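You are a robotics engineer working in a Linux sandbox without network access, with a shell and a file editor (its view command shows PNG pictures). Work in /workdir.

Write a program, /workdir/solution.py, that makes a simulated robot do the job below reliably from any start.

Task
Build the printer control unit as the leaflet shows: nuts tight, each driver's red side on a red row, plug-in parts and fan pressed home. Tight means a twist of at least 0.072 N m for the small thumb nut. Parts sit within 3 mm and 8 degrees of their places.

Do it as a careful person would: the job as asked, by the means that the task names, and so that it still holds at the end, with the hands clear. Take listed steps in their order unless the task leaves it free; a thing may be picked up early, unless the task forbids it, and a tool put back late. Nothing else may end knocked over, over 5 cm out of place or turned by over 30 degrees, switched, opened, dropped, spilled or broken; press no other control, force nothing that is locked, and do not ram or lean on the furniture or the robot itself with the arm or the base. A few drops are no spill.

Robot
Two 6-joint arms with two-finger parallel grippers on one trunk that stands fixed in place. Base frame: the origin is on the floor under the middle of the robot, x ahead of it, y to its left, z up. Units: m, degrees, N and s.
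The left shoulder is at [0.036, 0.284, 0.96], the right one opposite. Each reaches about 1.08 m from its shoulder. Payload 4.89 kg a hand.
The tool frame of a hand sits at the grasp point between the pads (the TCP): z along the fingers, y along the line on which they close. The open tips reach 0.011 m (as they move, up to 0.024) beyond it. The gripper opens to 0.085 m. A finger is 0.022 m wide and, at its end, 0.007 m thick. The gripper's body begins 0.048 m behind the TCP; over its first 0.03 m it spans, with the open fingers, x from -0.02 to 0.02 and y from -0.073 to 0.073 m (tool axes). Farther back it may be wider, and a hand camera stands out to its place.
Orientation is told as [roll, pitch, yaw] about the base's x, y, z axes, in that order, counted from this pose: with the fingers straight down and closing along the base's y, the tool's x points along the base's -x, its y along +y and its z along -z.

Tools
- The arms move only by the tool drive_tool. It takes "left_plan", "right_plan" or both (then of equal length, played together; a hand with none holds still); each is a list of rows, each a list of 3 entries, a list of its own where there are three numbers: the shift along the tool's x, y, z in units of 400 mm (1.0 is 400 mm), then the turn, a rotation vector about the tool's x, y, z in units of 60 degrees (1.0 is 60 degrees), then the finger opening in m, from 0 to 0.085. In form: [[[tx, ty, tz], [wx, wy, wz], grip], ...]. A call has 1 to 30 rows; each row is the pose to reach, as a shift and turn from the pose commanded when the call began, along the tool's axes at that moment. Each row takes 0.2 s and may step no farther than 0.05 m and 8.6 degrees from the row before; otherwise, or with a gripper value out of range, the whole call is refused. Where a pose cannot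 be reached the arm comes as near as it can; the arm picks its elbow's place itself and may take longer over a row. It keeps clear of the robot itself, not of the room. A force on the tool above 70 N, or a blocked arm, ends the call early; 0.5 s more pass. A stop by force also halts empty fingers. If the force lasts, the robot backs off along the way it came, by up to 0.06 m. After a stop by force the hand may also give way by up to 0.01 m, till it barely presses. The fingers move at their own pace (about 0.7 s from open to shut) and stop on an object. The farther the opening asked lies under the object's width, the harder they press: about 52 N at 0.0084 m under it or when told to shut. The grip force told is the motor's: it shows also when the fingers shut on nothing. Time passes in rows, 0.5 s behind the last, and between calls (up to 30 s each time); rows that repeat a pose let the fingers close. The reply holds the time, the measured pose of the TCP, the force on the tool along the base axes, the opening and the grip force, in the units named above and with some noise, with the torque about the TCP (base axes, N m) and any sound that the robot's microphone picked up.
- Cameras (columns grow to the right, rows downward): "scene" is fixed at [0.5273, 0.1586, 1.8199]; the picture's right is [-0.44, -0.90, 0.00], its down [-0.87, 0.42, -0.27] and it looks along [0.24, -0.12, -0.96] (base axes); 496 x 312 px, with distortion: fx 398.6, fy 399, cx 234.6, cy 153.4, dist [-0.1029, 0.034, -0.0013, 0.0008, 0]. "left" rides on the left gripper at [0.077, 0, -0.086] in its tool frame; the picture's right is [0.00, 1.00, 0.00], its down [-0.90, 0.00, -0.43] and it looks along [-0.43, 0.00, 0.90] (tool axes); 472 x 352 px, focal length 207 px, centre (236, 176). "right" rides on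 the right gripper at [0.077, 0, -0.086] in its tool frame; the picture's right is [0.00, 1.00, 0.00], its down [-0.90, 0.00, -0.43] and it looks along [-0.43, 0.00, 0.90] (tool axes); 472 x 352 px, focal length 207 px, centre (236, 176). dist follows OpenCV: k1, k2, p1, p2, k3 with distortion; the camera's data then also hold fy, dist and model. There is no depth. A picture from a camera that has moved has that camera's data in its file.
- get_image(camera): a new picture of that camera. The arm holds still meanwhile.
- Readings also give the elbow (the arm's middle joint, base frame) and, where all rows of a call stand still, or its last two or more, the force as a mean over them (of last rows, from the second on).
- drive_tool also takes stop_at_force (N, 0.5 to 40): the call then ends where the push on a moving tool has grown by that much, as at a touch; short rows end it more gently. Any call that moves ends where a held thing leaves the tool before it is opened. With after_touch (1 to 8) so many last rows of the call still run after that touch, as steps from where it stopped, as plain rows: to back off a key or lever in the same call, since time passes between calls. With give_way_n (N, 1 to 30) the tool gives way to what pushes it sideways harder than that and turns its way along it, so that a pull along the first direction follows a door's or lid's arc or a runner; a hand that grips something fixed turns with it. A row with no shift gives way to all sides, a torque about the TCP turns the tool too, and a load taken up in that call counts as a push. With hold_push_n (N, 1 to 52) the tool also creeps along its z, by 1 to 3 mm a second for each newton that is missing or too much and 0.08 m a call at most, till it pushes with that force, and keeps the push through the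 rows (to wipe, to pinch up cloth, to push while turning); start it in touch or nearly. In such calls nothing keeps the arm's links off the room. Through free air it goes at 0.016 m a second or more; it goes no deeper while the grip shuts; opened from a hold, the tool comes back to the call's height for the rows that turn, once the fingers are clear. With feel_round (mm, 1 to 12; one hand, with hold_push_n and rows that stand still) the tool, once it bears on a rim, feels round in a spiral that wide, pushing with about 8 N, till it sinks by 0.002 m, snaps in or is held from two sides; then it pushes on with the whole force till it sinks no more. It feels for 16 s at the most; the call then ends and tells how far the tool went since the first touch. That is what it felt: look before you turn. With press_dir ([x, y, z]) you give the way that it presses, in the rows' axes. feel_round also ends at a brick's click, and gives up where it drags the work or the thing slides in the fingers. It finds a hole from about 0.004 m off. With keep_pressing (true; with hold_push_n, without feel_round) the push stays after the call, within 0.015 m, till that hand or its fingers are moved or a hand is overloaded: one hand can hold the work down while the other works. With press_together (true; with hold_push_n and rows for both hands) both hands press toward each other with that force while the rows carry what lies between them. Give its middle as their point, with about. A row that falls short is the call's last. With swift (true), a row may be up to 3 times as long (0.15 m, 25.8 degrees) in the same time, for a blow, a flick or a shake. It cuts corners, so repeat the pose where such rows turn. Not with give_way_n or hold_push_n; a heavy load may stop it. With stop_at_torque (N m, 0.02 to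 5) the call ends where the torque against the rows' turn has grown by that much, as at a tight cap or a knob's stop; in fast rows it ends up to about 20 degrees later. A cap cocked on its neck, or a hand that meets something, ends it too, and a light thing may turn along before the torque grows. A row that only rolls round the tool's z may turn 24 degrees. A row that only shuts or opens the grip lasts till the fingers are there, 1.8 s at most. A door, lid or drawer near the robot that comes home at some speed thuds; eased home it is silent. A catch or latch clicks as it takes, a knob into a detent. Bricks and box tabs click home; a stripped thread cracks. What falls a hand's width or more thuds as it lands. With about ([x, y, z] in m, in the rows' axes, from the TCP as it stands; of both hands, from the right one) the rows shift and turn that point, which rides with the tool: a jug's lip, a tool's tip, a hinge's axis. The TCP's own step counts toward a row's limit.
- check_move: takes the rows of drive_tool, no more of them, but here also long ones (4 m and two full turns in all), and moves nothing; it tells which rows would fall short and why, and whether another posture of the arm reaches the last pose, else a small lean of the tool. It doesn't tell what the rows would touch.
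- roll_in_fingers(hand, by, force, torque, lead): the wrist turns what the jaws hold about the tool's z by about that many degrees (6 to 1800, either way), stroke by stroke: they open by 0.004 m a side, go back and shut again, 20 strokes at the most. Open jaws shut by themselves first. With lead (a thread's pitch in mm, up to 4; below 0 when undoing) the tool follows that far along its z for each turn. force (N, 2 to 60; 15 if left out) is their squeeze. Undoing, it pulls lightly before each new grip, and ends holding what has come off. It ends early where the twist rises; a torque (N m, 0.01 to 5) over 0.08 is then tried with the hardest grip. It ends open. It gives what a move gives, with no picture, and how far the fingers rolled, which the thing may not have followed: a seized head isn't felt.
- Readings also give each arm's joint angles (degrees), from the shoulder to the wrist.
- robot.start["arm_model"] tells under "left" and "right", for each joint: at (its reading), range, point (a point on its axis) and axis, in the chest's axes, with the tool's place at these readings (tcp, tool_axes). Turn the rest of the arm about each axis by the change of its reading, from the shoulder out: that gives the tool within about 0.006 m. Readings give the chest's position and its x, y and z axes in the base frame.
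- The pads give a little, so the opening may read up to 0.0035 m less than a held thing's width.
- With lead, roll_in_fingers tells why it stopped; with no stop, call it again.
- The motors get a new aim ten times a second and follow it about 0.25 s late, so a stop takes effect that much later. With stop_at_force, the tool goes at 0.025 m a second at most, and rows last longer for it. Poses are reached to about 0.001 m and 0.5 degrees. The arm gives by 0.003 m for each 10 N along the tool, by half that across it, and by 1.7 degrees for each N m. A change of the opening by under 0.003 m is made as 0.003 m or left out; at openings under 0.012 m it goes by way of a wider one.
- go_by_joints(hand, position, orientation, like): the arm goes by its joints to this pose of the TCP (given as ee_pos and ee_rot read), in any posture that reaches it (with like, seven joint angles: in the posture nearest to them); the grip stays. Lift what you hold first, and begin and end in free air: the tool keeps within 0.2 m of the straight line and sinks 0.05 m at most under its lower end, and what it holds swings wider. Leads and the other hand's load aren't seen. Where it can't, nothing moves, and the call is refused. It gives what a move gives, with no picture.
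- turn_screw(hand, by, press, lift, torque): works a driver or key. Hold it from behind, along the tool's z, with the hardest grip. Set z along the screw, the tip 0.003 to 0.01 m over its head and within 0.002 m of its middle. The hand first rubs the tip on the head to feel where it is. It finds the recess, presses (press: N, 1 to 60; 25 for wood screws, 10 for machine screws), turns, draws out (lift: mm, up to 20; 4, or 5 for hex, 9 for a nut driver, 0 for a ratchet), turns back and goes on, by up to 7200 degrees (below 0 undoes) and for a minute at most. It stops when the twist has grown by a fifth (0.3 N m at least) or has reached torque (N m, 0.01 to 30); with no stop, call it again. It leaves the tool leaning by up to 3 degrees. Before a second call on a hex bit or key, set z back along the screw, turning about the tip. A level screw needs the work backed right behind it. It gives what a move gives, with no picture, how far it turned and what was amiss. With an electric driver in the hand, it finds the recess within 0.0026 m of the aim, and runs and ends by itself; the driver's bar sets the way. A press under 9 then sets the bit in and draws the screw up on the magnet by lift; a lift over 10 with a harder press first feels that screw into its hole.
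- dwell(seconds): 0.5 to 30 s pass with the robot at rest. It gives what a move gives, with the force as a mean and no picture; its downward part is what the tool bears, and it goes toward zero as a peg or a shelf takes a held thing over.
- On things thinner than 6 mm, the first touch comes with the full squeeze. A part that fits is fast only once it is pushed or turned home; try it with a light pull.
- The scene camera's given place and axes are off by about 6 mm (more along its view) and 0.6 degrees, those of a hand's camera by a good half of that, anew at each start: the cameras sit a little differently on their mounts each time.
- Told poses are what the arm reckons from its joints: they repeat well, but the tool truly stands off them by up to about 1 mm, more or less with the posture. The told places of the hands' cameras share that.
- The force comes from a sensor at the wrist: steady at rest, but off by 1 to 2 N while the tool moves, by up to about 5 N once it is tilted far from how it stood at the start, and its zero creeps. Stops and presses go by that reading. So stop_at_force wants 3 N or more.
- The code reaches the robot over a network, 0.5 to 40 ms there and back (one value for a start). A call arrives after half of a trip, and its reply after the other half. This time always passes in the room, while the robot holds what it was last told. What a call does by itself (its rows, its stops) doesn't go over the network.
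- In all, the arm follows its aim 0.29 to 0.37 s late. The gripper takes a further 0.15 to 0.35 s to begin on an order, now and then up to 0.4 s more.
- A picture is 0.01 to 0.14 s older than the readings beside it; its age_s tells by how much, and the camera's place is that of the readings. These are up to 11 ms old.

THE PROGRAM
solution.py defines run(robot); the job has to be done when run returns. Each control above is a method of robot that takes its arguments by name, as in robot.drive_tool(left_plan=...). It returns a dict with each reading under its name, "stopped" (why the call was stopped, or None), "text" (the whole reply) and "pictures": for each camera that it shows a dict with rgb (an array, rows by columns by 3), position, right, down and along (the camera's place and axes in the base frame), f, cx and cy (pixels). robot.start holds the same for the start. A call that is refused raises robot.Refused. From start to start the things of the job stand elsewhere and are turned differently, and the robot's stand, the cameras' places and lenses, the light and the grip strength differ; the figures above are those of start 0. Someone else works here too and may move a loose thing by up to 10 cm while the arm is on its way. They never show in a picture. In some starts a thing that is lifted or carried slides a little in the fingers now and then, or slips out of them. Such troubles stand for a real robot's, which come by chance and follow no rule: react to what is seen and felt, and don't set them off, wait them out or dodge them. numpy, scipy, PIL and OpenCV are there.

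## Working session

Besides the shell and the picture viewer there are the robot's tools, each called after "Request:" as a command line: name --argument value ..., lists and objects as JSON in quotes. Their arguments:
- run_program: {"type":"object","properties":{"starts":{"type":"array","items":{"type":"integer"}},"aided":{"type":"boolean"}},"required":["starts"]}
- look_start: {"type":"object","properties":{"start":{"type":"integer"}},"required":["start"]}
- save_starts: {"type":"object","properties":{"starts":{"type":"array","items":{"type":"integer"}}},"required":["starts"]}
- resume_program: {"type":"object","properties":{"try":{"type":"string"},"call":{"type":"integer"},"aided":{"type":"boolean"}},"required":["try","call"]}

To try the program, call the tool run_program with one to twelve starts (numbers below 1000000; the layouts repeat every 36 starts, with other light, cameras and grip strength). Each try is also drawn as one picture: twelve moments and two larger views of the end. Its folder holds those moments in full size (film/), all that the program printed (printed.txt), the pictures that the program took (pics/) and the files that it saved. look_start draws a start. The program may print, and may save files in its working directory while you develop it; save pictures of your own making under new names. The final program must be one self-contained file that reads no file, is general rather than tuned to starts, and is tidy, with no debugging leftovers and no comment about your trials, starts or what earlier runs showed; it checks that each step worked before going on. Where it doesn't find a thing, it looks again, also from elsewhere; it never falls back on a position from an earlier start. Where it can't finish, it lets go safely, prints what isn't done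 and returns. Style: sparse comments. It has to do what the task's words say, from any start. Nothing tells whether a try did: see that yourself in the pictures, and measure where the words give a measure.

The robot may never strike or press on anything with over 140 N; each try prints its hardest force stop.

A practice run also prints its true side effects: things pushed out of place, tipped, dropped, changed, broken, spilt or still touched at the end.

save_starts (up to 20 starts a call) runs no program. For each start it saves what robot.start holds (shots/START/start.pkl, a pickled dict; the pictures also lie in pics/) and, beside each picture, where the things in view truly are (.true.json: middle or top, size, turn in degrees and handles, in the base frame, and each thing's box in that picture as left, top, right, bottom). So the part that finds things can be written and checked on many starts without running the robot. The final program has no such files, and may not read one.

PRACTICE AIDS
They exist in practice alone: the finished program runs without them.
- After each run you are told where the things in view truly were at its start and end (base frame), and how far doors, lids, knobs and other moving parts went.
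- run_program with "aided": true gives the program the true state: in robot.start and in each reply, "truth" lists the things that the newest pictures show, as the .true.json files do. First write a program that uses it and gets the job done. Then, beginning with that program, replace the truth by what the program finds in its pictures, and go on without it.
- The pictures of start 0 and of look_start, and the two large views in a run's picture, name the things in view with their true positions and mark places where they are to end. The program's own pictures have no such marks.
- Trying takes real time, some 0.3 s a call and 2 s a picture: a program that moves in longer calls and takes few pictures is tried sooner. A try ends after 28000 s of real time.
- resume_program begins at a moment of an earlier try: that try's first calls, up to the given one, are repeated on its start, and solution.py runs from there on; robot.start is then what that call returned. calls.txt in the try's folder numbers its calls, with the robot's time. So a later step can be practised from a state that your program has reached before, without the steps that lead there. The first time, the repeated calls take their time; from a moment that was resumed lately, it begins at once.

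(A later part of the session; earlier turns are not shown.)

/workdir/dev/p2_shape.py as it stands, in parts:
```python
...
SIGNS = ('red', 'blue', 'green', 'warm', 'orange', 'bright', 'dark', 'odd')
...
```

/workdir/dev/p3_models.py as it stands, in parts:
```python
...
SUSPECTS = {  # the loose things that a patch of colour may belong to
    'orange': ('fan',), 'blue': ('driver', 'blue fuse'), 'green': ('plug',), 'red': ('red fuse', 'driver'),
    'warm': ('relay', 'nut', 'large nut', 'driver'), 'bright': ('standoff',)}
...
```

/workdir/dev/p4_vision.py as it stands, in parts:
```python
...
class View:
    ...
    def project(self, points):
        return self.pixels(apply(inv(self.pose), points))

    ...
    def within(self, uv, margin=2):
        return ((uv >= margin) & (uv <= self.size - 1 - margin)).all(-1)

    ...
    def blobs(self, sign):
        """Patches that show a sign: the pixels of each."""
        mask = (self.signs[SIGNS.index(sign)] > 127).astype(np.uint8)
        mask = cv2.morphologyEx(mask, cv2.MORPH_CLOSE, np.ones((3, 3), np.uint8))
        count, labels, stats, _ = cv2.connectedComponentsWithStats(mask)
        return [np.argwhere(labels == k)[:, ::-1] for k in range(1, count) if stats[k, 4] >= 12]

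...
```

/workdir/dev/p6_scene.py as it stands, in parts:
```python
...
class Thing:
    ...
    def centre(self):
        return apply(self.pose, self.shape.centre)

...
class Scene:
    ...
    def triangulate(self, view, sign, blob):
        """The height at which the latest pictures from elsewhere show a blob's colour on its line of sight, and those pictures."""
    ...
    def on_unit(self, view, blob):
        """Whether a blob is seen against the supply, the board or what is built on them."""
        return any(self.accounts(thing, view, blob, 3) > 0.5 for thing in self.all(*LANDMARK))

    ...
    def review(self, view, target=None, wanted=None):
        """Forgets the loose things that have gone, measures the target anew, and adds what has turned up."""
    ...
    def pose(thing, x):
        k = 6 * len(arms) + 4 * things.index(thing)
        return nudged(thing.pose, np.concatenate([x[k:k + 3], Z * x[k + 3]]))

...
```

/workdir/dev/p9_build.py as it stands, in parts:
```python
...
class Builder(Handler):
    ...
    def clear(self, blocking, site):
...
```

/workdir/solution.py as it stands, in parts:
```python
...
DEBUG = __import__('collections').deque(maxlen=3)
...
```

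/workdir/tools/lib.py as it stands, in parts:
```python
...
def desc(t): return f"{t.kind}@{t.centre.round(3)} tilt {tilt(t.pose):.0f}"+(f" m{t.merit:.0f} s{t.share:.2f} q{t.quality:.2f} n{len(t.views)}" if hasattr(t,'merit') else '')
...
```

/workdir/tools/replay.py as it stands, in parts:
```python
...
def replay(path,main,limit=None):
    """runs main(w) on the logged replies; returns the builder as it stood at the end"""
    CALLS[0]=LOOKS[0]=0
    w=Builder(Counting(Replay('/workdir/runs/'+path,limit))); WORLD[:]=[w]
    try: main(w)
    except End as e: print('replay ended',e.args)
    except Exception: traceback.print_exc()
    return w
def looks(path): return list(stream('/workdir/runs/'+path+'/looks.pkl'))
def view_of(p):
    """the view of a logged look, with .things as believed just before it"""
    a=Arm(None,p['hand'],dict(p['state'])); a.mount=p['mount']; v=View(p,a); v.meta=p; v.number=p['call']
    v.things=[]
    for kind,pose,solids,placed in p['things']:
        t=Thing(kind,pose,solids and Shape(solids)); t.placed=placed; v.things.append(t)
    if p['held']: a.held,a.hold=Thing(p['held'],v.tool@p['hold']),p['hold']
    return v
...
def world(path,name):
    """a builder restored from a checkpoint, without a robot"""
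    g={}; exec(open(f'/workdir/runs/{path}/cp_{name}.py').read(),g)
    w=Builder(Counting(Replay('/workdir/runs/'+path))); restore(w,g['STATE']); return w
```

```bash
cd /workdir && cat dev/p9_build.py
```

```text
# ---------------------------------------------------------------- building the unit

class Slot:
    """A place for a part on the supply or the board. entry is how many mm above its seat the part first meets it."""

    def __init__(self, kind, base, x, y, z, entry):
        self.kind, self.base, self.offset, self.entry = kind, base, frame(np.array([x, y, z]) * MM), entry
        self.fit = {'standoff': 'loose', 'board': 'loose', 'nut': 'screw'}.get(kind, 'push')
        self.inside = 2 if self.fit == 'loose' else entry - 0.7
        self.thing, self.turn, self.done = None, 0, False

    def seat(self, scene):
        return self.seats(scene)[self.turn]

    def seats(self, scene):
        seat = scene.one(self.base).pose @ self.offset
        return [seat @ frame(R=R) for R in turns(self.kind)] if self.kind not in KEYED else [seat]

    def point(self, site):
        """Where the slot will be with the supply at this site."""
        return apply(site, self.offset[:3, 3] + Z * (DECK + STANDOFF_TOP) * MM * (self.base == 'board'))


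KEYED = ('board', 'driver')
TWIST, PRESS = 0.13, 50


def leaflet():
    """The slots in the order in which the leaflet fills them."""
    board = DECK + STANDOFF_TOP
    return [*(Slot('standoff', 'supply', x, y, DECK, STUD_TOP - DECK - 1.5) for x, y in STUDS),
            Slot('board', 'supply', 0, 0, board, STUD_TOP - board - 1.5),
            *(Slot('nut', 'supply', x, y, board + PCB_TOP, STUD_TOP - board - PCB_TOP - 0.9) for x, y in STUDS),
            *(Slot(kind, 'board', x, y, SOCKET_TOP, -SHAPES[kind].corners[:, 2].min() / MM)
              for kind in ('driver', *FUSES, 'plug', 'relay') for x, y in SOCKETS[kind]),
            Slot('fan', 'supply', 0, 0, BLOCK_TOP, 6.9)]


class Builder(Handler):
    def __init__(self, robot):
        super().__init__(robot)
        self.slots = leaflet()

    def setters(self, slot, site):
        """The arms that reach a slot with the supply at this site."""
        return [arm for arm in self.arms if arm.spans(slot.point(site) + Z * (SHAPES[slot.kind].corners[:, 2].max() + 0.03))]

    def pickers(self, kind, setters):
        """The arms that should take a part from the table so that one of the setters gets it."""
        return setters if kind in ROUND + ('board',) else [self.other(arm) for arm in setters]

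    def lane(self, site, points):
        """How many mm points lie outside the ground that the supply needs, on its way and at the site."""
        supply = self.scene.one('supply')
        local, way = (apply(inv(supply.pose), p)[..., :2] for p in (points, site[:3, 3]))
        outside = [np.linalg.norm(np.maximum(np.abs(local - way * t) - supply.shape.half[0, :2], 0), axis=-1)
                   for t in np.linspace(0, 1, 12)]
        return np.min(outside, 0) / MM, outside[-1] / MM

    def in_the_way(self, site):
        things = [thing for thing in self.scene.things if not thing.placed]
        lanes = [self.lane(site, apply(thing.pose, thing.shape.corners if thing.shape.radius < 0.03 else thing.shape.dots[::9]))
                 for thing in things]
        start = self.scene.one('supply').pose
        return [thing for thing, (passing, staying) in zip(things, lanes)
                if passing.min() < min(6, self.lane(start, apply(thing.pose, thing.shape.corners))[0].min() - 1)
                or staying.min() < (5 if thing.kind in FIXTURES else 18)]

    def choose_site(self):
        """Where the supply should stand so that the hands reach all slots, with the least clearing and carrying."""
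        scene, supply, options = self.scene, self.scene.one('supply'), []
        for way in itertools.product(np.arange(0, -0.27, -0.015), np.arange(-0.24, 0.25, 0.015), [0]):
            site = shifted(supply.pose, way)
            if (apply(site, supply.shape.corners)[:, 0].min() < scene.front - 5 * MM
                    or max(slot.point(site)[0] for slot in self.slots) > scene.back - 0.105):
                continue
            pickers = [self.pickers(slot.kind, self.setters(slot, site)) for slot in self.slots]
            if all(pickers):
                options.append((6 * np.linalg.norm(way), site, pickers))
        reach = {thing: [arm for arm in self.arms if arm.spans(thing.centre)] for thing in scene.things}
        best = (np.inf, None)
        for cost, site, pickers in sorted(options, key=lambda option: option[0]):
            blocking = self.in_the_way(site) if cost < best[0] else [supply]
            if not any(thing.kind in FIXTURES + ('board', 'large nut') for thing in blocking):
                for slot, arms in zip(self.slots, pickers):
                    cost += 0.1 * (len(arms) == 1) + np.mean([thing in blocking or not set(arms) & set(reach[thing])
                                                              for thing in scene.loose(slot.kind)] or 0)
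                best = min(best, (cost, site), key=lambda option: option[0])
        return best[1]

    def draw_supply(self, site):
        scene, supply = self.scene, self.scene.one('supply')

        def uses(arm, thing, grasp, T):
            end = shifted(T, site[:3, 3] - supply.pose[:3, 3])
            return 0 if arm.leeway(end, above(end, 40)) > 0 else None

        arm, _ = self.pick(lambda: [supply], uses)
        arm.line(shifted(arm.pose, (site[:3, 3] - supply.pose[:3, 3]) * (1, 1, 0)), step=5, rest=1, stop_at_force=35)
        NOTE('dragged', arm.force, arm.width)
        self.let_go(arm, back=45)
        arm.grip(85)
        scene.review(arm.look(), supply)

    def position_supply(self):
        """Clears a lane and draws the supply to where both hands can work on it."""
        scene, supply = self.scene, self.scene.one('supply')
        site = self.choose_site()
        NOTE('site', site[:3, 3], [t.kind for t in self.in_the_way(site)])
        for _ in range(14):
            blocking = self.in_the_way(site)
            if not blocking:
                break
            self.clear(blocking, site)
        if gap(site, supply.pose)[0] > 5:
            self.draw_supply(site)

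    def clear(self, blocking, site):
        def keep_out(points):
            passing, staying = self.lane(site, points)
            return np.minimum(passing + 15, staying - 12) * (passing > 18)

        def pickers(thing):
            return self.pickers(thing.kind, self.setters(next(slot for slot in self.slots if slot.kind == thing.kind), site))

        def uses(arm, thing, grasp, T):
            place = self.resting_place(arm, thing, inv(T) @ thing.pose, grasp.width, pickers(thing), keep_out)
            return None if place is None else 0

        arm, _ = self.pick(lambda: [thing for thing in self.in_the_way(site) if thing.kind in FROM_ABOVE], uses)
        self.put_down(arm, pickers(arm.held), keep_out)

    def berth(self, arm, slot, tool, width):
        """The cost and the number of the best seat for a part held with the tool so; or None."""
        options, now = [], joints(arm.hand, arm.pose)[5]
        for k, seat in enumerate(slot.seats(self.scene)):
            T = seat @ tool
            if arm.leeway(T, shifted(T, Z * 0.04)) > 0:
                roll = joints(arm.hand, T)[5]
                options.append((abs(roll) / 200 + abs(roll - now) / 400, k, T))
        best = (np.inf,)
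        for cost, k, T in sorted(options, key=lambda option: option[0]):
            if cost < best[0]:
                room = min(self.scene.room(gripper(round(width + margin)), above(T, margin / 4)) for margin in (0, 5))
                best = min(best, (cost + 0.5 * max(2 - room, 0), k)) if room > 0.2 else best
        return best if len(best) > 1 else None

    def fetch(self, slot):
        """Gets a part for the slot into a hand that can set it in."""
        @functools.lru_cache(maxsize=None)
        def takers(arm):
            found = [(self.berth(arm, slot, grasp.tool, grasp.width), grasp) for grasp in top_grasps(slot.kind)
                     if grasp.tool[2, 2] < -0.999 and (slot.kind not in ROUND or abs(grasp.tool[0, 1]) > 0.999)]
            return [(berth[0], grasp) for berth, grasp in found if berth]

        def direct(arm, grasp, tool):
            if grasp.use == 'set':
                berth = self.berth(arm, slot, tool, grasp.width)
                return berth and berth[0]
            return 0 if grasp.use == 'pass' and takers(self.other(arm)) else None

        def uses(arm, thing, grasp, T):
            cost = direct(arm, grasp, inv(thing.pose) @ T)
            if cost is None and self.resting_place(arm, thing, inv(T) @ thing.pose, grasp.width, pickers, use=direct) is not None:
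                return 3 * (grasp.use != 'move')
            return cost

        pickers = self.pickers(slot.kind, [arm for arm in self.arms if takers(arm)])
        if not pickers:
            raise Setback('neither hand can get at its place')
        for _ in range(6):
            arm, grasp = self.pick(lambda: self.scene.loose(slot.kind), uses)
            if direct(arm, grasp, inv(arm.hold)) is None:
                self.put_down(arm, pickers, use=direct)
            elif grasp.use == 'set':
                return arm
            else:
                return self.hand_over(arm, [option for option in takers(self.other(arm)) if self.passable(arm, option[1])])
        raise Setback('it could not be brought within reach')

    def sight(self, arm, slot):
        """Measures the slot's base, and the part in the fingers, in one picture."""
        view, base = arm.look(), self.scene.one(slot.base)
        if not self.scene.locate(base, view, [(arm.held.shape, view.tool @ arm.hold)] if arm.held else []):
            raise Moved(f'the {base.kind} is not where it was')
        NOTE(DEBUG[-1])
        if arm.held:
            self.measure_hold(arm, view)
        return view

    def aim(self, arm, slot):
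        """Brings the held part to just above its slot."""
        for attempt in range(5):
            berth = self.berth(arm, slot, inv(arm.hold), arm.span)
            if not berth:
                raise Setback('it cannot be set in as it is held')
            slot.turn = berth[1] if attempt == 0 else slot.turn
            hover = shifted(slot.seat(self.scene) @ inv(arm.hold), Z * (slot.entry + 3) * MM)
            off, turned = gap(arm.pose, hover)
            if attempt == 0 or off > 12 or turned > 8:
                self.travel(arm, shifted(hover, Z * 7 * MM))
            else:
                if off < 1.2 and turned < 1.5:
                    return
                arm.line(hover, step=5, rest=1)
            self.sight(arm, slot)
        raise Setback('it does not keep still in the fingers')

    def rise(self, arm, slot):
        """How many mm the held part stands above its seat."""
        return ((arm.pose @ arm.hold)[2, 3] - slot.seat(self.scene)[2, 3]) / MM

    def touch(self, arm, slot, aside=0.0):
        """Lowers the held part until it bears, so many mm beside its seat; gives its height over the seat."""
        T = slot.seat(self.scene) @ inv(arm.hold) @ frame(Y * aside * MM)
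        if self.rise(arm, slot) < slot.entry + 1:
            arm.line(shifted(arm.pose, Z * 4 * MM), step=4)
        arm.settle(shifted(T, Z * (slot.entry + 3) * MM))
        arm.line(shifted(T, -Z * 1.5 * MM), step=2, rest=1, stop_at_force=5)
        self.check_grip(arm)
        NOTE('touch', slot.kind, aside, 'rise %.1f' % self.rise(arm, slot), (apply(inv(T), arm.pose[:3, 3])[:2] / MM).round(1))
        return self.rise(arm, slot)

    def slip_on(self, arm, slot, radius):
        """Lowers a part over its studs, feeling for them if it bears on their tips; tells whether it went on."""
        if self.touch(arm, slot) > slot.inside:
            arm.push(8, feel_round=radius)
            NOTE('  felt: rise %.1f' % self.rise(arm, slot))
        self.check_grip(arm)
        return self.rise(arm, slot) < slot.inside

    def press_in(self, arm, slot, radius):
        """Pushes a plug-in part into its socket; tells whether it went in.

        A first touch on the rim tells how far the part is from the camera, which a picture leaves unsure.
        """
        hand, snaps = gripper(round(arm.span)), arm.snaps
        aside = max((-2.2, 2.2), key=lambda y: self.scene.room(hand, arm.pose @ frame(np.array([0, y, 3]) * MM)))
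        error = self.touch(arm, slot, aside) - slot.entry
        if abs(error) > 4:
            return False
        part = arm.pose @ arm.hold
        sight = part[:3, 3] - (arm.pose @ arm.mount)[:3, 3] if arm.seen else Z
        arm.hold = inv(arm.pose) @ shifted(part, -sight / sight[2] * error * MM)
        if self.touch(arm, slot) > slot.entry - 0.6:
            arm.push(25, feel_round=radius)
            NOTE('  felt: rise %.1f' % self.rise(arm, slot))
        if arm.snaps == snaps and self.rise(arm, slot) < slot.entry - 0.6:
            arm.push(PRESS)
            NOTE('  pushed: rise %.1f' % self.rise(arm, slot), arm.force)
        self.check_grip(arm)
        if arm.snaps == snaps and self.rise(arm, slot) < slot.entry - 2:
            self.sight(arm, slot)
            return self.rise(arm, slot) < slot.entry - 1.5 and (arm.pose @ arm.hold)[2, 2] > np.cos(4 * DEG)
        return arm.snaps > snaps

    def insert(self, arm, slot):
        for radius in (2, 3, 4):
            self.aim(arm, slot)
            if (self.press_in if slot.fit == 'push' else self.slip_on)(arm, slot, radius):
                return
            held_fast = arm.line(shifted(arm.pose, Z * max(slot.entry + 6 - self.rise(arm, slot), 4) * MM), step=3, stop_at_force=arm.force[2] + 8)
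            self.check_grip(arm)
            if held_fast:
                NOTE('held fast')
                return
        raise Setback('it does not go in')

    def upright(self, arm, slot, height, opening):
        """The tool straight over a slot, turned much as it is now, with the fingertips so many mm above the seat."""
        point = apply(slot.seat(self.scene), Z * (height + fingertip(opening)) * MM)
        return frame(point, Rotation.align_vectors([-Z], [arm.pose[:3, 2]])[0].as_matrix() @ arm.pose[:3, :3])

    def probe(self, arm, slot, press=0):
        """Touches the part in a slot with shut fingers, presses it if it is in, and gives its height over the seat."""
        T = self.upright(arm, slot, SHAPES[slot.kind].corners[:, 2].max() / MM, 0)
        clear = shifted(T, Z * (slot.entry + 7) * MM)
        arm.line(shifted(arm.pose, Z * max(clear[2, 3] - arm.pose[2, 3], 0)), step=8)
        arm.line(clear, 0, step=8, rest=4)
        touched = arm.line(shifted(T, -Z * 3 * MM), step=3, rest=1, stop_at_force=4)
        rise = (arm.pose[2, 3] - T[2, 3]) / MM if touched else np.inf
        NOTE('probe', slot.kind, '%.1f' % rise)
        if press and rise < slot.entry - 1.2:
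            arm.push(press)
            rise = (arm.pose[2, 3] - T[2, 3]) / MM
            NOTE('pressed', '%.1f' % rise, arm.force)
        arm.line(clear, step=8)
        return rise

    def tighten(self, arm, slot):
        """Turns a nut that sits on its stud down until it is tight."""
        rolled = 0
        for by, lead in ((360, 0.7), (1050, 0.1), (1050, 0.1), (1050, 0.1), (1050, 0.1)):
            reply = arm.call('roll_in_fingers', hand=arm.hand, by=by, force=15, torque=TWIST, lead=lead)
            rolled += reply['fingers rolled']
            arm.opening = arm.width
            NOTE('rolled', rolled, reply['stopped'])
            if reply['stopped'] and self.probe(arm, slot) < 1.5:
                return True
            arm.line(self.upright(arm, slot, 8.5 + 12 * bool(reply['stopped']), 16), 25, step=8, rest=3)
            self.sight(arm, slot)
            arm.settle(self.upright(arm, slot, 8.5, 16))
        return False

    def fill(self, slot):
        scene = self.scene
        if not any(arm.spans(slot.point(scene.one('supply').pose)) for arm in self.arms):
            self.position_supply()
        arm = self.fetch(slot)
        snaps = arm.snaps
        self.insert(arm, slot)
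        thing = self.let_go(arm, 6, 0 if slot.fit == 'screw' else 12)
        thing.pose, thing.placed, slot.thing = slot.seat(scene), True, thing
        if slot.fit == 'screw':
            slot.done = self.tighten(arm, slot)
        elif slot.fit == 'push':
            slot.done = self.probe(arm, slot, PRESS + 2) < (2.5 if arm.snaps > snaps else 1)
        else:
            slot.done = True
        if not slot.done:
            scene.things.remove(thing)
            self.search(slot.kind, thing.centre, 0.1)
            raise Setback('it is not home')

    def recover(self):
        """Frees the hands after a setback, and looks for what they have lost."""
        lost = []
        for arm in sorted(self.arms, key=lambda arm: bool(arm.held and arm.gripping)):
            if arm.held and arm.held.kind == 'supply':
                self.let_go(arm)
            elif arm.held and arm.gripping:
                with contextlib.suppress(Setback):
                    self.put_down(arm, self.arms)
            if arm.held and arm.gripping:
                self.set_free(arm, self.scene.height(arm.held.shape, arm.pose @ arm.hold) + 5)
            elif arm.held:
                lost.append((arm.held.kind, arm.pose[:3, 3]))
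                arm.held = None
            if self.room(arm, arm.pose, arm.opening) < 25:
                arm.line(above(arm.pose, 30), step=10)
        for kind, point in lost:
            NOTE('lost', kind)
            if kind != 'board':
                self.search(kind, point, 0.15)
        if self.scene.sides and not self.scene.one('board'):
            self.survey()

    def attempt(self, step, kind=None):
        """Carries out a step, taking it up again after setbacks; gives the reason if it cannot be done."""
        setback = None
        for _ in range(6):
            try:
                if setback:
                    self.recover()
                if isinstance(setback, Moved):
                    self.survey()
                if isinstance(setback, Missing) and kind:
                    self.search(kind, self.scene.one('supply').centre, 1)
                return step()
            except Setback as caught:
                setback = caught
                NOTE('SETBACK', kind, repr(caught), traceback.extract_tb(caught.__traceback__)[-1].name)
        return setback
```

```bash
cd /workdir && cat dev/p5_arm.py dev/p7_grasps.py
```

```text
# ---------------------------------------------------------------- arms

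UPPER_ARM, FOREARM, SIDESTEP, WRIST, HAND = 0.425, 0.392, 0.134, 0.1, 0.242
SHOULDER = np.array([0.06, 0.42, 0.96])
JOINT_LOW = np.array([-165, -90, 13, -60, 14, -171])
JOINT_HIGH = np.array([165, 108, 160, 268, 165, 171])
YIELD = 0.5 * MM
MIRROR = {'left': np.ones(3), 'right': np.array([1.0, -1.0, 1.0])}


class Setback(Exception):
    """A step did not go as planned and has to be taken up anew."""


class Missing(Setback):
    """A thing that is needed has to be searched for."""


class Moved(Setback):
    """The supply or the board has to be found anew."""


def joints(hand, T):
    """Joint angles for a tool pose."""
    x, z, p = (T[:3, k] * MIRROR[hand] for k in (0, 2, 3))
    w = p - HAND * z - SHOULDER
    pan = -np.arcsin(min(SIDESTEP / np.hypot(w[0], w[1]), 1)) - np.arctan2(w[1], w[0])
    ahead, side = np.array([np.cos(pan), -np.sin(pan), 0]), np.array([np.sin(pan), np.cos(pan), 0])
    n = unit(np.cross(z, side))
    w = w - WRIST * n
    bend = ((w @ ahead) ** 2 + w[2] ** 2 - UPPER_ARM ** 2 - FOREARM ** 2) / (2 * UPPER_ARM * FOREARM)
    elbow = np.arccos(np.clip(bend, -1, 1))
    lift = np.arctan2(w @ ahead, w[2]) - np.arctan2(FOREARM * np.sin(elbow), UPPER_ARM + FOREARM * bend)
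    return np.array([pan, lift, elbow, lift + elbow - np.arctan2(-n[2], n @ ahead), np.arccos(-z @ side),
                     np.arctan2(np.cross(n, x) @ z, -n @ x)]) / DEG


def tool_pose(hand, q):
    pan, lift, elbow, pitch, swing, roll = q * DEG
    ahead, side = np.array([np.cos(pan), -np.sin(pan), 0]), np.array([np.sin(pan), np.cos(pan), 0])
    n = ahead * np.cos(lift + elbow - pitch) - Z * np.sin(lift + elbow - pitch)
    z = np.cross(side, n) * np.sin(swing) - side * np.cos(swing)
    x = np.cross(z, n) * np.sin(roll) - n * np.cos(roll)
    p = SHOULDER - side * SIDESTEP + n * WRIST + z * HAND
    for length, angle in ((UPPER_ARM, lift), (FOREARM, lift + elbow)):
        p = p + length * (ahead * np.sin(angle) + Z * np.cos(angle))
    x, z, p = (v * MIRROR[hand] for v in (x, z, p))
    return frame(p, axes(np.cross(z, x), z))


def straight(A, B, step=40, turn=7.5):
    """Poses from just after A to B, at most step mm and turn degrees apart."""
    distance, angle = gap(A, B)
    count = max(int(np.ceil(max(distance / step, angle / turn))), 1)
    change = np.concatenate([B[:3, 3] - A[:3, 3], rotvec(B @ inv(A))])
    return [nudged(A, change * k / count) for k in range(1, count + 1)]


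class Arm:
    """One arm with its gripper and camera. Openings are in mm."""

    def __init__(self, robot, hand, readings):
        self.robot, self.hand, self.readings = robot, hand, readings
        self.opening = min(self.width, 85)
        self.mount = CAMERA
        self.held, self.hold, self.span, self.seen, self.snaps = None, None, 0, False, 0

    @property
    def pose(self):
        turn = Rotation.from_euler('xyz', self.readings[self.hand + '_ee_rot'], degrees=True)
        return frame(self.readings[self.hand + '_ee_pos'], turn.as_matrix() @ DOWN)

    @property
    def width(self):
        return self.readings[self.hand + '_grip_width'] / MM

    @property
    def force(self):
        return np.array(self.readings[self.hand + '_ft_force'])

    @property
    def gripping(self):
        """Whether the fingers stand as far apart as the thing that they were to close on."""
        return max(self.span - 3.8, 0.8) < self.width < self.span + 2.5

    def spans(self, point):
        """Whether the hand can work at a point from straight above."""
        return joints(self.hand, downward(point + Z * 0.03))[2] > JOINT_LOW[2] + 6

    def leeway(self, *poses):
        """How many degrees the joints stay inside their limits at these poses; negative where the wrist hangs low."""
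        q = np.array([joints(self.hand, T) for T in poses])
        wrist = WRIST * np.sin(q @ (0, DEG, DEG, -DEG, 0, 0)) - HAND * np.array([T[2, 2] for T in poses])
        return min((q - JOINT_LOW).min(), (JOINT_HIGH - q).min(), (wrist.min() - 0.125) / MM)

    def call(self, control, **arguments):
        try:
            reply = getattr(self.robot, control)(**arguments)
        except self.robot.Refused as refusal:
            raise Setback(f'{control} was refused: {refusal}')
        self.readings.update(reply)
        self.snaps += 'snap' in str(reply.get('heard'))
        return reply

    def follow(self, path, opening=None, **options):
        """Drives through the poses; returns why the arm stopped early, if it did."""
        self.opening = self.opening if opening is None else float(np.clip(opening, 0, 85))
        while path:
            back, rows = inv(self.pose), []
            for T in path[:30]:
                turn = rotvec(back @ T) / DEG
                if rows and np.linalg.norm(turn) > 160:
                    break
                rows.append([((back @ T)[:3, 3] / 0.4).tolist(), (turn / 60).tolist(), self.opening * MM])
            path = path[len(rows):]
            stopped = self.call('drive_tool', **{self.hand + '_plan': rows}, **options)['stopped']
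            if stopped:
                return stopped
        return None

    def line(self, T, opening=None, step=40, rest=0, **options):
        return self.follow(straight(self.pose, T, step) + [T] * rest, opening, **options)

    def settle(self, T):
        """Goes to a pose nearby as exactly as the arm can."""
        for _ in range(3):
            off = (self.pose[:3, 3] - T[:3, 3]) / MM
            if np.hypot(*off[:2]) < 0.5 and abs(off[2]) < 1 and gap(self.pose, T)[1] < 0.5:
                break
            self.line(T, step=5)

    def push(self, force, **options):
        """Presses straight down until nothing gives any more, and eases off again without pulling."""
        self.follow([self.pose] * (3 if options else 9), hold_push_n=force, press_dir=(-self.pose[2, :3]).tolist(), **options)
        for _ in range(3):
            if self.force[2] > 6:
                self.line(shifted(self.pose, Z * (self.force[2] - 1) * YIELD), step=8)

    def grip(self, opening):
        self.follow([self.pose], opening)

    def look(self):
        return View(self.robot.get_image(camera=self.hand)['pictures'][self.hand], self)


# ---------------------------------------------------------------- grasps (mm, in the part's frame)

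PAD = 11
FROM_ABOVE = {  # closing axis, width, and where the fingertips end; held so, a part can be set in
    'standoff': [(X, 12.9, (0, 0, 2)), (X, 12.9, (0, 0, 7.5))], 'nut': [(X, 15.6, (0, 0, 6)), (X, 15.6, (0, 0, 8.5))],
    'board': [(Y, 56, (0, 0, -3)), (X, 17.5, (0, -17, 3))], 'driver': [(X, 9.4, (0, 0, 8))],
    'plug': [(Y, 15.9, (0, 0, 7.5)), (X, 12.1, (0, 0, 7.5))], 'relay': [(Y, 14.8, (0, 0, 10.5)), (X, 16.2, (0, 0, 10.5))],
    'supply': [(axis, width, (0, 44 * j, DECK + 1.5)) for axis, width in ((Y, 12), (X, 40.2)) for j in BOTH],
    'fan': [(Y, 40, (0, 0, 41)), (X, 44, (0, 0, 34))], **dict.fromkeys(FUSES, [(X, 5.2, (0, 0, 7))])}
FROM_SIDE = {  # closing axis, width, way of approach, fingertips; held so, a part's top is free for the other hand
    'standoff': [(Y, 12.9, X, (6, 0, -6))], 'nut': [(Y, 15.6, X, (7, 0, -5))], 'board': [], 'supply': [],
    'driver': [(Y, 20.5, X, (7, 0, -5.5)), (X, 15.25, Y, (0, 9.5, -5.5))],
    'plug': [(Y, 15.9, X, (5.5, 0, -6)), (X, 12.1, Y, (0, 7.5, -6))],
    'relay': [(X, 16.2, Y, (0, 7, -3)), (Y, 14.8, X, (7.5, 0, -3))],
    'fan': [(Y, 5.5, X, (6, 44.15 * j, 18)) for j in BOTH] + [(X, 44, Y, (0, -22, 18))],
    **dict.fromkeys(FUSES, [(Y, 18.3, unit(X - Z / 16), (2, 0, -6.5)), (X, 3.9, Y, (0, 8.5, -6.5))])}


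class Grasp:
    """A tool pose in a part's frame. Its use is 'set', 'pass' to the other hand, or only to 'move' the part."""

    def __init__(self, use, width, closing, approach, tip, lean=0, cost=0.0):
        self.use, self.width, self.cost = use, width, cost + abs(lean) / 30
        shift = PAD * lean / 45
        rise = (PAD - abs(shift)) * abs(np.sin(lean * DEG))
        self.tool = (frame((np.array(tip) - approach * rise) * MM, axes(closing, approach)) @ spin(Y, lean)
                     @ frame(np.array([shift, 0, -fingertip(width)]) * MM))


def turns(kind):
    """The turns about its own axis after which a part's faces lie as before."""
    return [rot(Z * yaw * DEG) for yaw in range(0, 360, 15 if kind in ROUND else 180)]


@functools.lru_cache
def top_grasps(kind):
    leans = (0, -10, 10, -20, 20) if kind in ('supply', 'board', 'standoff') else (0,)
    return [Grasp('set', width, R @ closing, -Z, tip, lean, 0.4 * rank)
            for rank, (closing, width, tip) in enumerate(FROM_ABOVE[kind]) for R in turns(kind) for lean in leans]


@functools.lru_cache
def side_grasps(kind):
    return [Grasp('pass', width, R @ unit(np.cross(Z, approach)), R @ approach, R @ tip, cost=1)
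            for _, width, approach, tip in FROM_SIDE[kind] for R in turns(kind)]


def usual_grasps(thing):
    return top_grasps(thing.kind) + side_grasps(thing.kind) + loose_grasps(thing)


def loose_grasps(thing):
    """Grasps across any pair of upright faces, upright or leaning."""
    shape, down = thing.shape, -thing.pose[2, :3]
    if thing.kind in LANDMARK:
        return []
    if thing.kind == 'fan':
        pinches = [(Y, 5.5, np.array([0, 44.15 * j, 18])) for j in BOTH] + [(X, 44, np.array([0, 0, 38]))]
    else:
        pinches = [(axis, 2 * shape.extent @ axis / MM, shape.centre / MM) for axis in (X, Y, Z)]
    grasps = []
    for (closing, width, middle), R in itertools.product(pinches, turns(thing.kind)):
        if abs(R @ closing @ down) < 0.55 and width < 60:
            closing = R @ closing * (1 if abs(closing[2]) < 1 else np.sign(R[0, 0]) or 1)
            approach = unit(down - closing * (closing @ down))
            depth = min(((shape.corners / MM - middle) @ down).max() - 0.8, 8)
            grasps += [Grasp('move', width, closing, approach, middle + approach * depth, lean, 3)
                       for lean in (0, -12, 12, -24, 24, -36, 36, -45, 45)]
    return grasps


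def awkward_grasps(thing):
    """Grasps from any side and off the middle of the pads, for a part that lies hemmed in."""
    dots, down, grasps = thing.shape.dots / MM, -thing.pose[2, :3], []
    if thing.shape.radius > 0.03:
        return grasps
    square = np.eye(3)[np.abs(down).argmin()]
    depth = max((dots @ down).max() - 0.8, (dots @ down).min() + 4)
    for yaw in range(0, 360, 15):
        closing = rot(down * yaw * DEG) @ unit(square - down * (square @ down))
        along = np.cross(closing, down)
        ends = (dots @ closing).min(), (dots @ closing).max()
        contacts = [dots[np.abs(dots @ closing - end) < 1.5] @ along for end in ends]
        first, last = max(x.min() for x in contacts) + 4 - PAD, min(x.max() for x in contacts) - 4 + PAD
        skew = 0 if thing.kind in ROUND and abs(down[2]) > 0.9 else abs((yaw + 45) % 90 - 45)
        for offset in np.linspace(first, last, 5) if first < last else ():
            tip = closing * np.mean(ends) + along * offset + down * depth
            cost = 4 + skew / 25 + abs(offset - (first + last) / 2) / 10
            grasps += [Grasp('move', ends[1] - ends[0], closing, down, tip, lean, cost) for lean in (0, -12, 12, -24, 24, -36, 36)]
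    return grasps


def bite(shape, tool, width):
    """How many mm the part's faces reach up between the pads."""
    x, y, z = apply(inv(tool), shape.dots).T / MM
    tip = fingertip(width)
    return min(tip - z[(np.abs(x) < PAD - 0.5) & (np.abs(side * y - width / 2) < 1.2)].min(initial=tip) for side in BOTH)


def above(T, mm):
    """The tool pose drawn back along the fingers."""
    return T @ frame(-Z * mm * MM)
```

```bash
cd /workdir && cat /tmp/t13.py; cat dev/p4_vision.py | sed -n 1,140p; cat tools/n.sh
```

```text
exec(open('/workdir/tools/replay.py').read())
ims=[]
w=world('017_start2','4')
for p in looks('017_start2'):
    if 205<p['call']<230 and not p['held']:
        v=view_of(p); w.scene.things=v.things; n=list(v.things); t0=time.time()
        w.scene.review(v,None,'driver')
        print(p['call'],[desc(t) for t in w.scene.things if t not in n],'%.1fs'%(time.time()-t0))
# ---------------------------------------------------------------- seeing

OPPONENT = np.array([[0.3, 0.59, 0.11], [0.7, -0.7, 0], [0.4, 0.4, -0.8]], np.float32)
HUES = {  # middle and half width in degrees, least saturation
    'red': (357, 14, 0.13), 'blue': (220, 24, 0.19), 'green': (143, 32, 0.11), 'warm': (47, 15, 0.13), 'orange': (23, 10, 0.15)}
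EXPLAINED = {  # the colours that may show a sign
    'red': ('red', 'orange'), 'blue': ('blue',), 'green': ('green',), 'orange': ('orange', 'red', 'brass'),
    'warm': ('yellow', 'brass', 'pins', 'gold', 'orange'), 'bright': ('white', 'steel', 'pale', 'case', 'gold')}


def edge_channels():
    """For each pair of inner and outer colour, the mix of channels that steps down across their edge."""
    value = LOOK_OF @ OPPONENT.T
    step = value[:, None] - value[None]
    coloured = np.linalg.norm(step[..., 1:], axis=-1) > 30
    coloured[TINT['hole']] = coloured[:, TINT['hole']] = False
    channel = unit(step * np.where(coloured[..., None], (0.15, 1, 1), (1, 0, 0)))
    unsigned = ~coloured & (np.abs(step[..., 0]) < 50)
    channel[unsigned] = (1, 0, 0)
    return channel, unsigned


CHANNEL, UNSIGNED = edge_channels()


def ramp(value, low, high):
    return np.clip((value - low) / (high - low), 0, 1)


def neutral(rgb):
    """The picture with its commonest tint made grey."""
    some = rgb[::4, ::4].reshape(-1, 3)
    some = some[(some.min(1) > 45) & (some.max(1) < 245)]
    cast, ratio = np.zeros(3), np.log(some / some.mean(1, keepdims=True))
    for width in (0.25, 0.12, 0.06, 0.04):
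        grey = np.linalg.norm(ratio - cast, axis=1) < width
        cast = np.median(ratio[grey], 0) if grey.sum() > 50 else cast
    return np.minimum(rgb * np.exp(cast.max() - cast).astype(np.float32), 255)


def streak(degrees, half=18):
    end = np.round(half * np.array([np.cos(degrees * DEG), np.sin(degrees * DEG)])).astype(int)
    return cv2.line(np.zeros((2 * half + 1,) * 2, np.uint8), (half - end).tolist(), (half + end).tolist(), 1)


class View:
    """A picture from a hand's camera."""

    def __init__(self, picture, arm):
        rgb = neutral(picture['rgb'].astype(np.float32))
        self.rgb, self.image = rgb.round().astype(np.uint8), rgb @ OPPONENT.T
        self.f, self.centre = picture['f'], np.array([picture['cx'], picture['cy']]) - 0.5
        self.size = np.array(self.rgb.shape[1::-1])
        told = Rotation.from_matrix(np.stack([picture[k] for k in ('right', 'down', 'along')], 1)).as_matrix()
        self.arm, self.tool = arm, frame(arm.pose[:3, 3], told @ CAMERA[:3, :3].T)
        self.gripper = gripper(round(max(arm.width, 0), 1))

    @property
    def pose(self):
        return self.tool @ self.arm.mount

    def pixels(self, points):
        """Picture coordinates of points in the camera's frame."""
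        return self.centre + self.f * points[..., :2] / np.maximum(points[..., 2:], 1e-3)

    def project(self, points):
        return self.pixels(apply(inv(self.pose), points))

    def rays(self, uv):
        return unit(np.concatenate([(uv - self.centre) / self.f, np.ones_like(uv[..., :1], float)], -1))

    def on_plane(self, uv, z):
        pose = self.pose
        ray = self.rays(np.asarray(uv, float)) @ pose[:3, :3].T
        return pose[:3, 3] + ray * (np.expand_dims(z, -1) - pose[2, 3]) / np.minimum(ray[..., 2:], -1e-3)

    def within(self, uv, margin=2):
        return ((uv >= margin) & (uv <= self.size - 1 - margin)).all(-1)

    @staticmethod
    def sample(image, uv):
        uv = uv.astype(np.float32)
        return cv2.remap(image, uv[..., 0], uv[..., 1], cv2.INTER_LINEAR)

    def painted(self, things, step=3):
        """The colour that these shapes, posed in the base frame, give each pixel; -1 where there is none."""
        uv = np.mgrid[1:self.size[1]:step, 1:self.size[0]:step][::-1].transpose(1, 2, 0)
        depth, tint = first_hit([(shape, inv(self.pose) @ T) for shape, T in things], self.rays(uv.reshape(-1, 2)))
        tint = np.where(np.isfinite(depth), tint, -1).reshape(uv.shape[:2]).repeat(step, 0).repeat(step, 1)
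        return np.pad(tint, (0, 2), 'edge')[:self.size[1], :self.size[0]]

    def discount(self, things):
        """Lets the colours that these shapes explain speak neither for nor against anything else."""
        def near(mask):
            return cv2.dilate(mask.astype(np.uint8), np.ones((7, 7), np.uint8)) > 0

        tint, hue = self.painted(things, 2), self.hsv[0]
        laminate = (tint == TINT['pcb']) & (self.signs[SIGNS.index('green')] > 127)
        for sign, colours in EXPLAINED.items():
            explained, shown = near(np.isin(tint, [TINT[colour] for colour in colours])), self.signs[SIGNS.index(sign)]
            if sign == 'green' and laminate.any():
                explained |= near(tint == TINT['pcb']) & (hue > np.percentile(hue[laminate], 70) - 15)
            shown[explained] = np.minimum(shown[explained], 110)
        vars(self).pop('evidence', None)
        self.blobs.cache_clear()

    def hsv(self):
        return cv2.split(cv2.cvtColor(cv2.GaussianBlur(self.rgb.astype(np.float32), (0, 0), 0.6), cv2.COLOR_RGB2HSV))

    def free(self):
        """Mask of the pixels that the hand leaves free."""
        return (self.painted([(self.gripper, self.tool)]) < 0).astype(np.float32)

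    def signs(self):
        """For each of SIGNS, how much each pixel shows it, from 0 to 255."""
        hue, saturation, value = self.hsv
        strength = saturation * value / (value / 4 + 90)
        vivid, maps = ramp(strength, 0.2, 0.4), []
        for middle, half, least in HUES.values():
            tinted = strength * ramp(np.abs((hue - middle + 180) % 360 - 180), half + 4, half - 3)
            nearby = cv2.dilate(tinted, np.ones((5, 5), np.uint8))
            maps.append(ramp(tinted, least, least + 0.2) * ramp(tinted / (nearby + 1e-3), 0.35, 0.7))
        light = self.image[..., 0]
        filled = np.where(self.free > 0, light, np.median(light[self.free > 0]))
        ground = cv2.medianBlur(np.clip(filled, 0, 255).astype(np.uint8), 51).astype(np.float32)
        smooth = cv2.medianBlur(light.astype(np.uint8), 3)
        around = np.max([cv2.morphologyEx(smooth, cv2.MORPH_OPEN, streak(a)) for a in range(0, 180, 15)], 0).astype(np.float32)
        bright = ramp((light - around) / np.clip(np.minimum(0.7 * around + 15, 255 - around), 25, None), 0.12, 0.45) * (1 - vivid)
        dark = ramp(1 - light / (ground + 1), 0.15, 0.5)
        odd = ramp(np.abs(light - ground) / (ground + 20), 0.03, 0.25) * (1 - vivid)
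        return (np.array(maps + [bright, dark, odd]) * self.free * 255).astype(np.uint8)

    def evidence(self):
        """The signs, one above the other. Glare counts a little for any colour, and orange for its neighbours."""
        share = np.eye(len(SIGNS), dtype=np.float32)
        share[:5, SIGNS.index('bright')] = 0.35
#!/bin/bash
# notes of a run from call $2 to call $3
grep -v "locate\|checkpoint" /workdir/runs/$1/notes.txt | awk -F'[][]' -v a=${2:-0} -v b=${3:-99999} '$2>=a && $2<=b' | sed 's/; the commanded pose now lies.*as the tool got//; s/the force on the tool changed by as much as was asked/touch/; s/ (left hand)//; s/ (right hand)//; s/drive_tool //' | cut -c1-${4:-170}
```

```bash
cd /workdir && cat tools/replay.py | head -80; cat > /tmp/t13b.py <<'E'
exec(open('/workdir/tools/replay.py').read())
ims=[]
w=world('017_start2','4')
P=np.array([0.860,0.029,0.798])
for p in looks('017_start2'):
    if 205<p['call']<230 and not p['held']:
        v=view_of(p); w.scene.things=v.things; n=list(v.things); t0=time.time()
        uv=v.project(P[None])[0]
        w.scene.review(v,None,'driver')
        print(p['call'],'uv',uv.round(),'dist',np.linalg.norm(v.pose[:3,3]-P).round(3),[desc(t) for t in w.scene.things if t not in n],'%.1fs'%(time.time()-t0))
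        for sign in SUSPECTS:
            if 'driver' in SUSPECTS[sign]:
                for b in v.blobs(sign):
                    if np.linalg.norm(b.mean(0)-uv)<30:
                        h,vs=w.scene.triangulate(v,sign,b); print('   ',sign,len(b),b.mean(0).round(),'on_unit',w.scene.on_unit(v,b),'h',round(h,3),len(vs))
        for d in DEBUG:
            if d[0] in SIGNS: print('     ',d[0],d[1],[(round(t.merit),round(t.share,2),round(t.quality,2),t.centre.round(3)) for t in d[2]][:4],d[3])
        DEBUG.clear()
        u=uv.round().astype(int); im=cv2.copyMakeBorder(v.rgb,60,60,60,60,0)
        if v.within(uv): ims.append(cv2.resize(im[u[1]+20:u[1]+100,u[0]+20:u[0]+100],None,fx=4,fy=4,interpolation=cv2.INTER_CUBIC))
cv2.imwrite('/workdir/v/a.png',np.hstack(ims)[...,::-1])
E
python3 /tmp/t13b.py
```

```text
exec(open('/workdir/tools/lib.py').read())
exec(compile(open('/workdir/dev/debug.py').read(),'/workdir/dev/debug.py','exec'),globals())
def replay(path,main,limit=None):
    """runs main(w) on the logged replies; returns the builder as it stood at the end"""
    CALLS[0]=LOOKS[0]=0
    w=Builder(Counting(Replay('/workdir/runs/'+path,limit))); WORLD[:]=[w]
    try: main(w)
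    except End as e: print('replay ended',e.args)
    except Exception: traceback.print_exc()
    return w
def looks(path): return list(stream('/workdir/runs/'+path+'/looks.pkl'))
def view_of(p):
    """the view of a logged look, with .things as believed just before it"""
    a=Arm(None,p['hand'],dict(p['state'])); a.mount=p['mount']; v=View(p,a); v.meta=p; v.number=p['call']
    v.things=[]
    for kind,pose,solids,placed in p['things']:
        t=Thing(kind,pose,solids and Shape(solids)); t.placed=placed; v.things.append(t)
    if p['held']: a.held,a.hold=Thing(p['held'],v.tool@p['hold']),p['hold']
    return v
def whole(v,s=1):
    a=overlay(v,[t.solid for t in v.things if t.shape.edges.size]+([v.arm.held.solid] if v.arm.held else []),c=(236,176),half=(236,176),s=s,gain=1.1,found=False)
    cv2.putText(a,f"{v.meta['call']} {v.arm.hand}",(5,20),0,0.6,(0,255,255),2); return a
def label(a,t): cv2.putText(a,str(t),(5,20),0,0.6,(0,255,255),2); return a
def world(path,name):
    """a builder restored from a checkpoint, without a robot"""
    g={}; exec(open(f'/workdir/runs/{path}/cp_{name}.py').read(),g)
    w=Builder(Counting(Replay('/workdir/runs/'+path))); restore(w,g['STATE']); return w
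209 uv [215. 143.] dist 0.128 ['driver@[0.861 0.024 0.796] tilt 103 m207 s0.53 q0.47 n1'] 0.6s
    blue 499 [211. 138.] on_unit True h 0.731 0
      bright 97 [] None
      bright 67 [] None
      bright 27 [] None
211 uv [173. 266.] dist 0.158 ['other@[ 0.8   -0.218  0.745] tilt 0'] 0.5s
    blue 564 [165. 267.] on_unit True h 0.805 1
    red 62 [187. 264.] on_unit True h 0.731 0
    red 35 [173. 286.] on_unit True h 0.731 0
      bright 29 [] None
      bright 24 [] None
      bright 20 [] None
213 uv [190.  55.] dist 0.13 [] 0.9s
    blue 687 [179.  53.] on_unit True h 0.807 2
    red 30 [197.  64.] on_unit True h 0.803 0
    warm 81 [207.  42.] on_unit True h 0.789 0
    warm 17 [208.  68.] on_unit True h 0.771 0
      bright 207 [(-60, 0.2, 0.0, array([0.888, 0.225, 0.736])), (-64, 0.28, 0.0, array([0.887, 0.224, 0.737])), (-39, 0.15, 0.0, array([0.885, 0.224, 0.737])), (-27, 0.19, 0.01, array([0.888, 0.225, 0.736]))] 0.3142857142857143
      bright 162 [(0, 0.22, 0.32, array([0.836, 0.17 , 0.737])), (-3, 0.21, 0.18, array([0.836, 0.17 , 0.737])), (-37, 0.14, 0.36, array([0.835, 0.165, 0.743])), (-35, 0.18, 0.4, array([0.835, 0.167, 0.743]))] 0.7575757575757576
      bright 56 [] None
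215 uv [214. 143.] dist 0.128 [] 0.7s
    blue 501 [210. 139.] on_unit True h 0.807 2
      bright 60 [] None
      bright 50 [] None
      bright 27 [] None
217 uv [151. 242.] dist 0.155 [] 0.1s
    red 12 [164. 234.] on_unit True h 0.787 0
      bright 29 [] None
      bright 22 [] None
219 uv [357. 156.] dist 0.13 [] 0.9s
    blue 764 [362. 153.] on_unit True h 0.805 2
    red 40 [354. 174.] on_unit True h 0.801 0
      bright 357 [(42, 0.27, 0.33, array([0.899, 0.254, 0.75 ])), (-42, 0.11, 0.4, array([0.9  , 0.251, 0.75 ])), (-49, 0.31, 0.4, array([0.898, 0.266, 0.744])), (-61, 0.29, 0.27, array([0.898, 0.266, 0.739]))] 0.475
      bright 82 [(-11, 0.21, 0.19, array([0.842, 0.169, 0.737])), (-14, 0.24, 0.33, array([0.841, 0.169, 0.737])), (-26, 0.15, 0.38, array([0.845, 0.165, 0.743])), (7, 0.17, 0.42, array([0.844, 0.166, 0.741]))] 1.0
      bright 45 [] None
224 uv [435. 494.] dist 0.302 [] 0.0s
      bright 47 [] None
```

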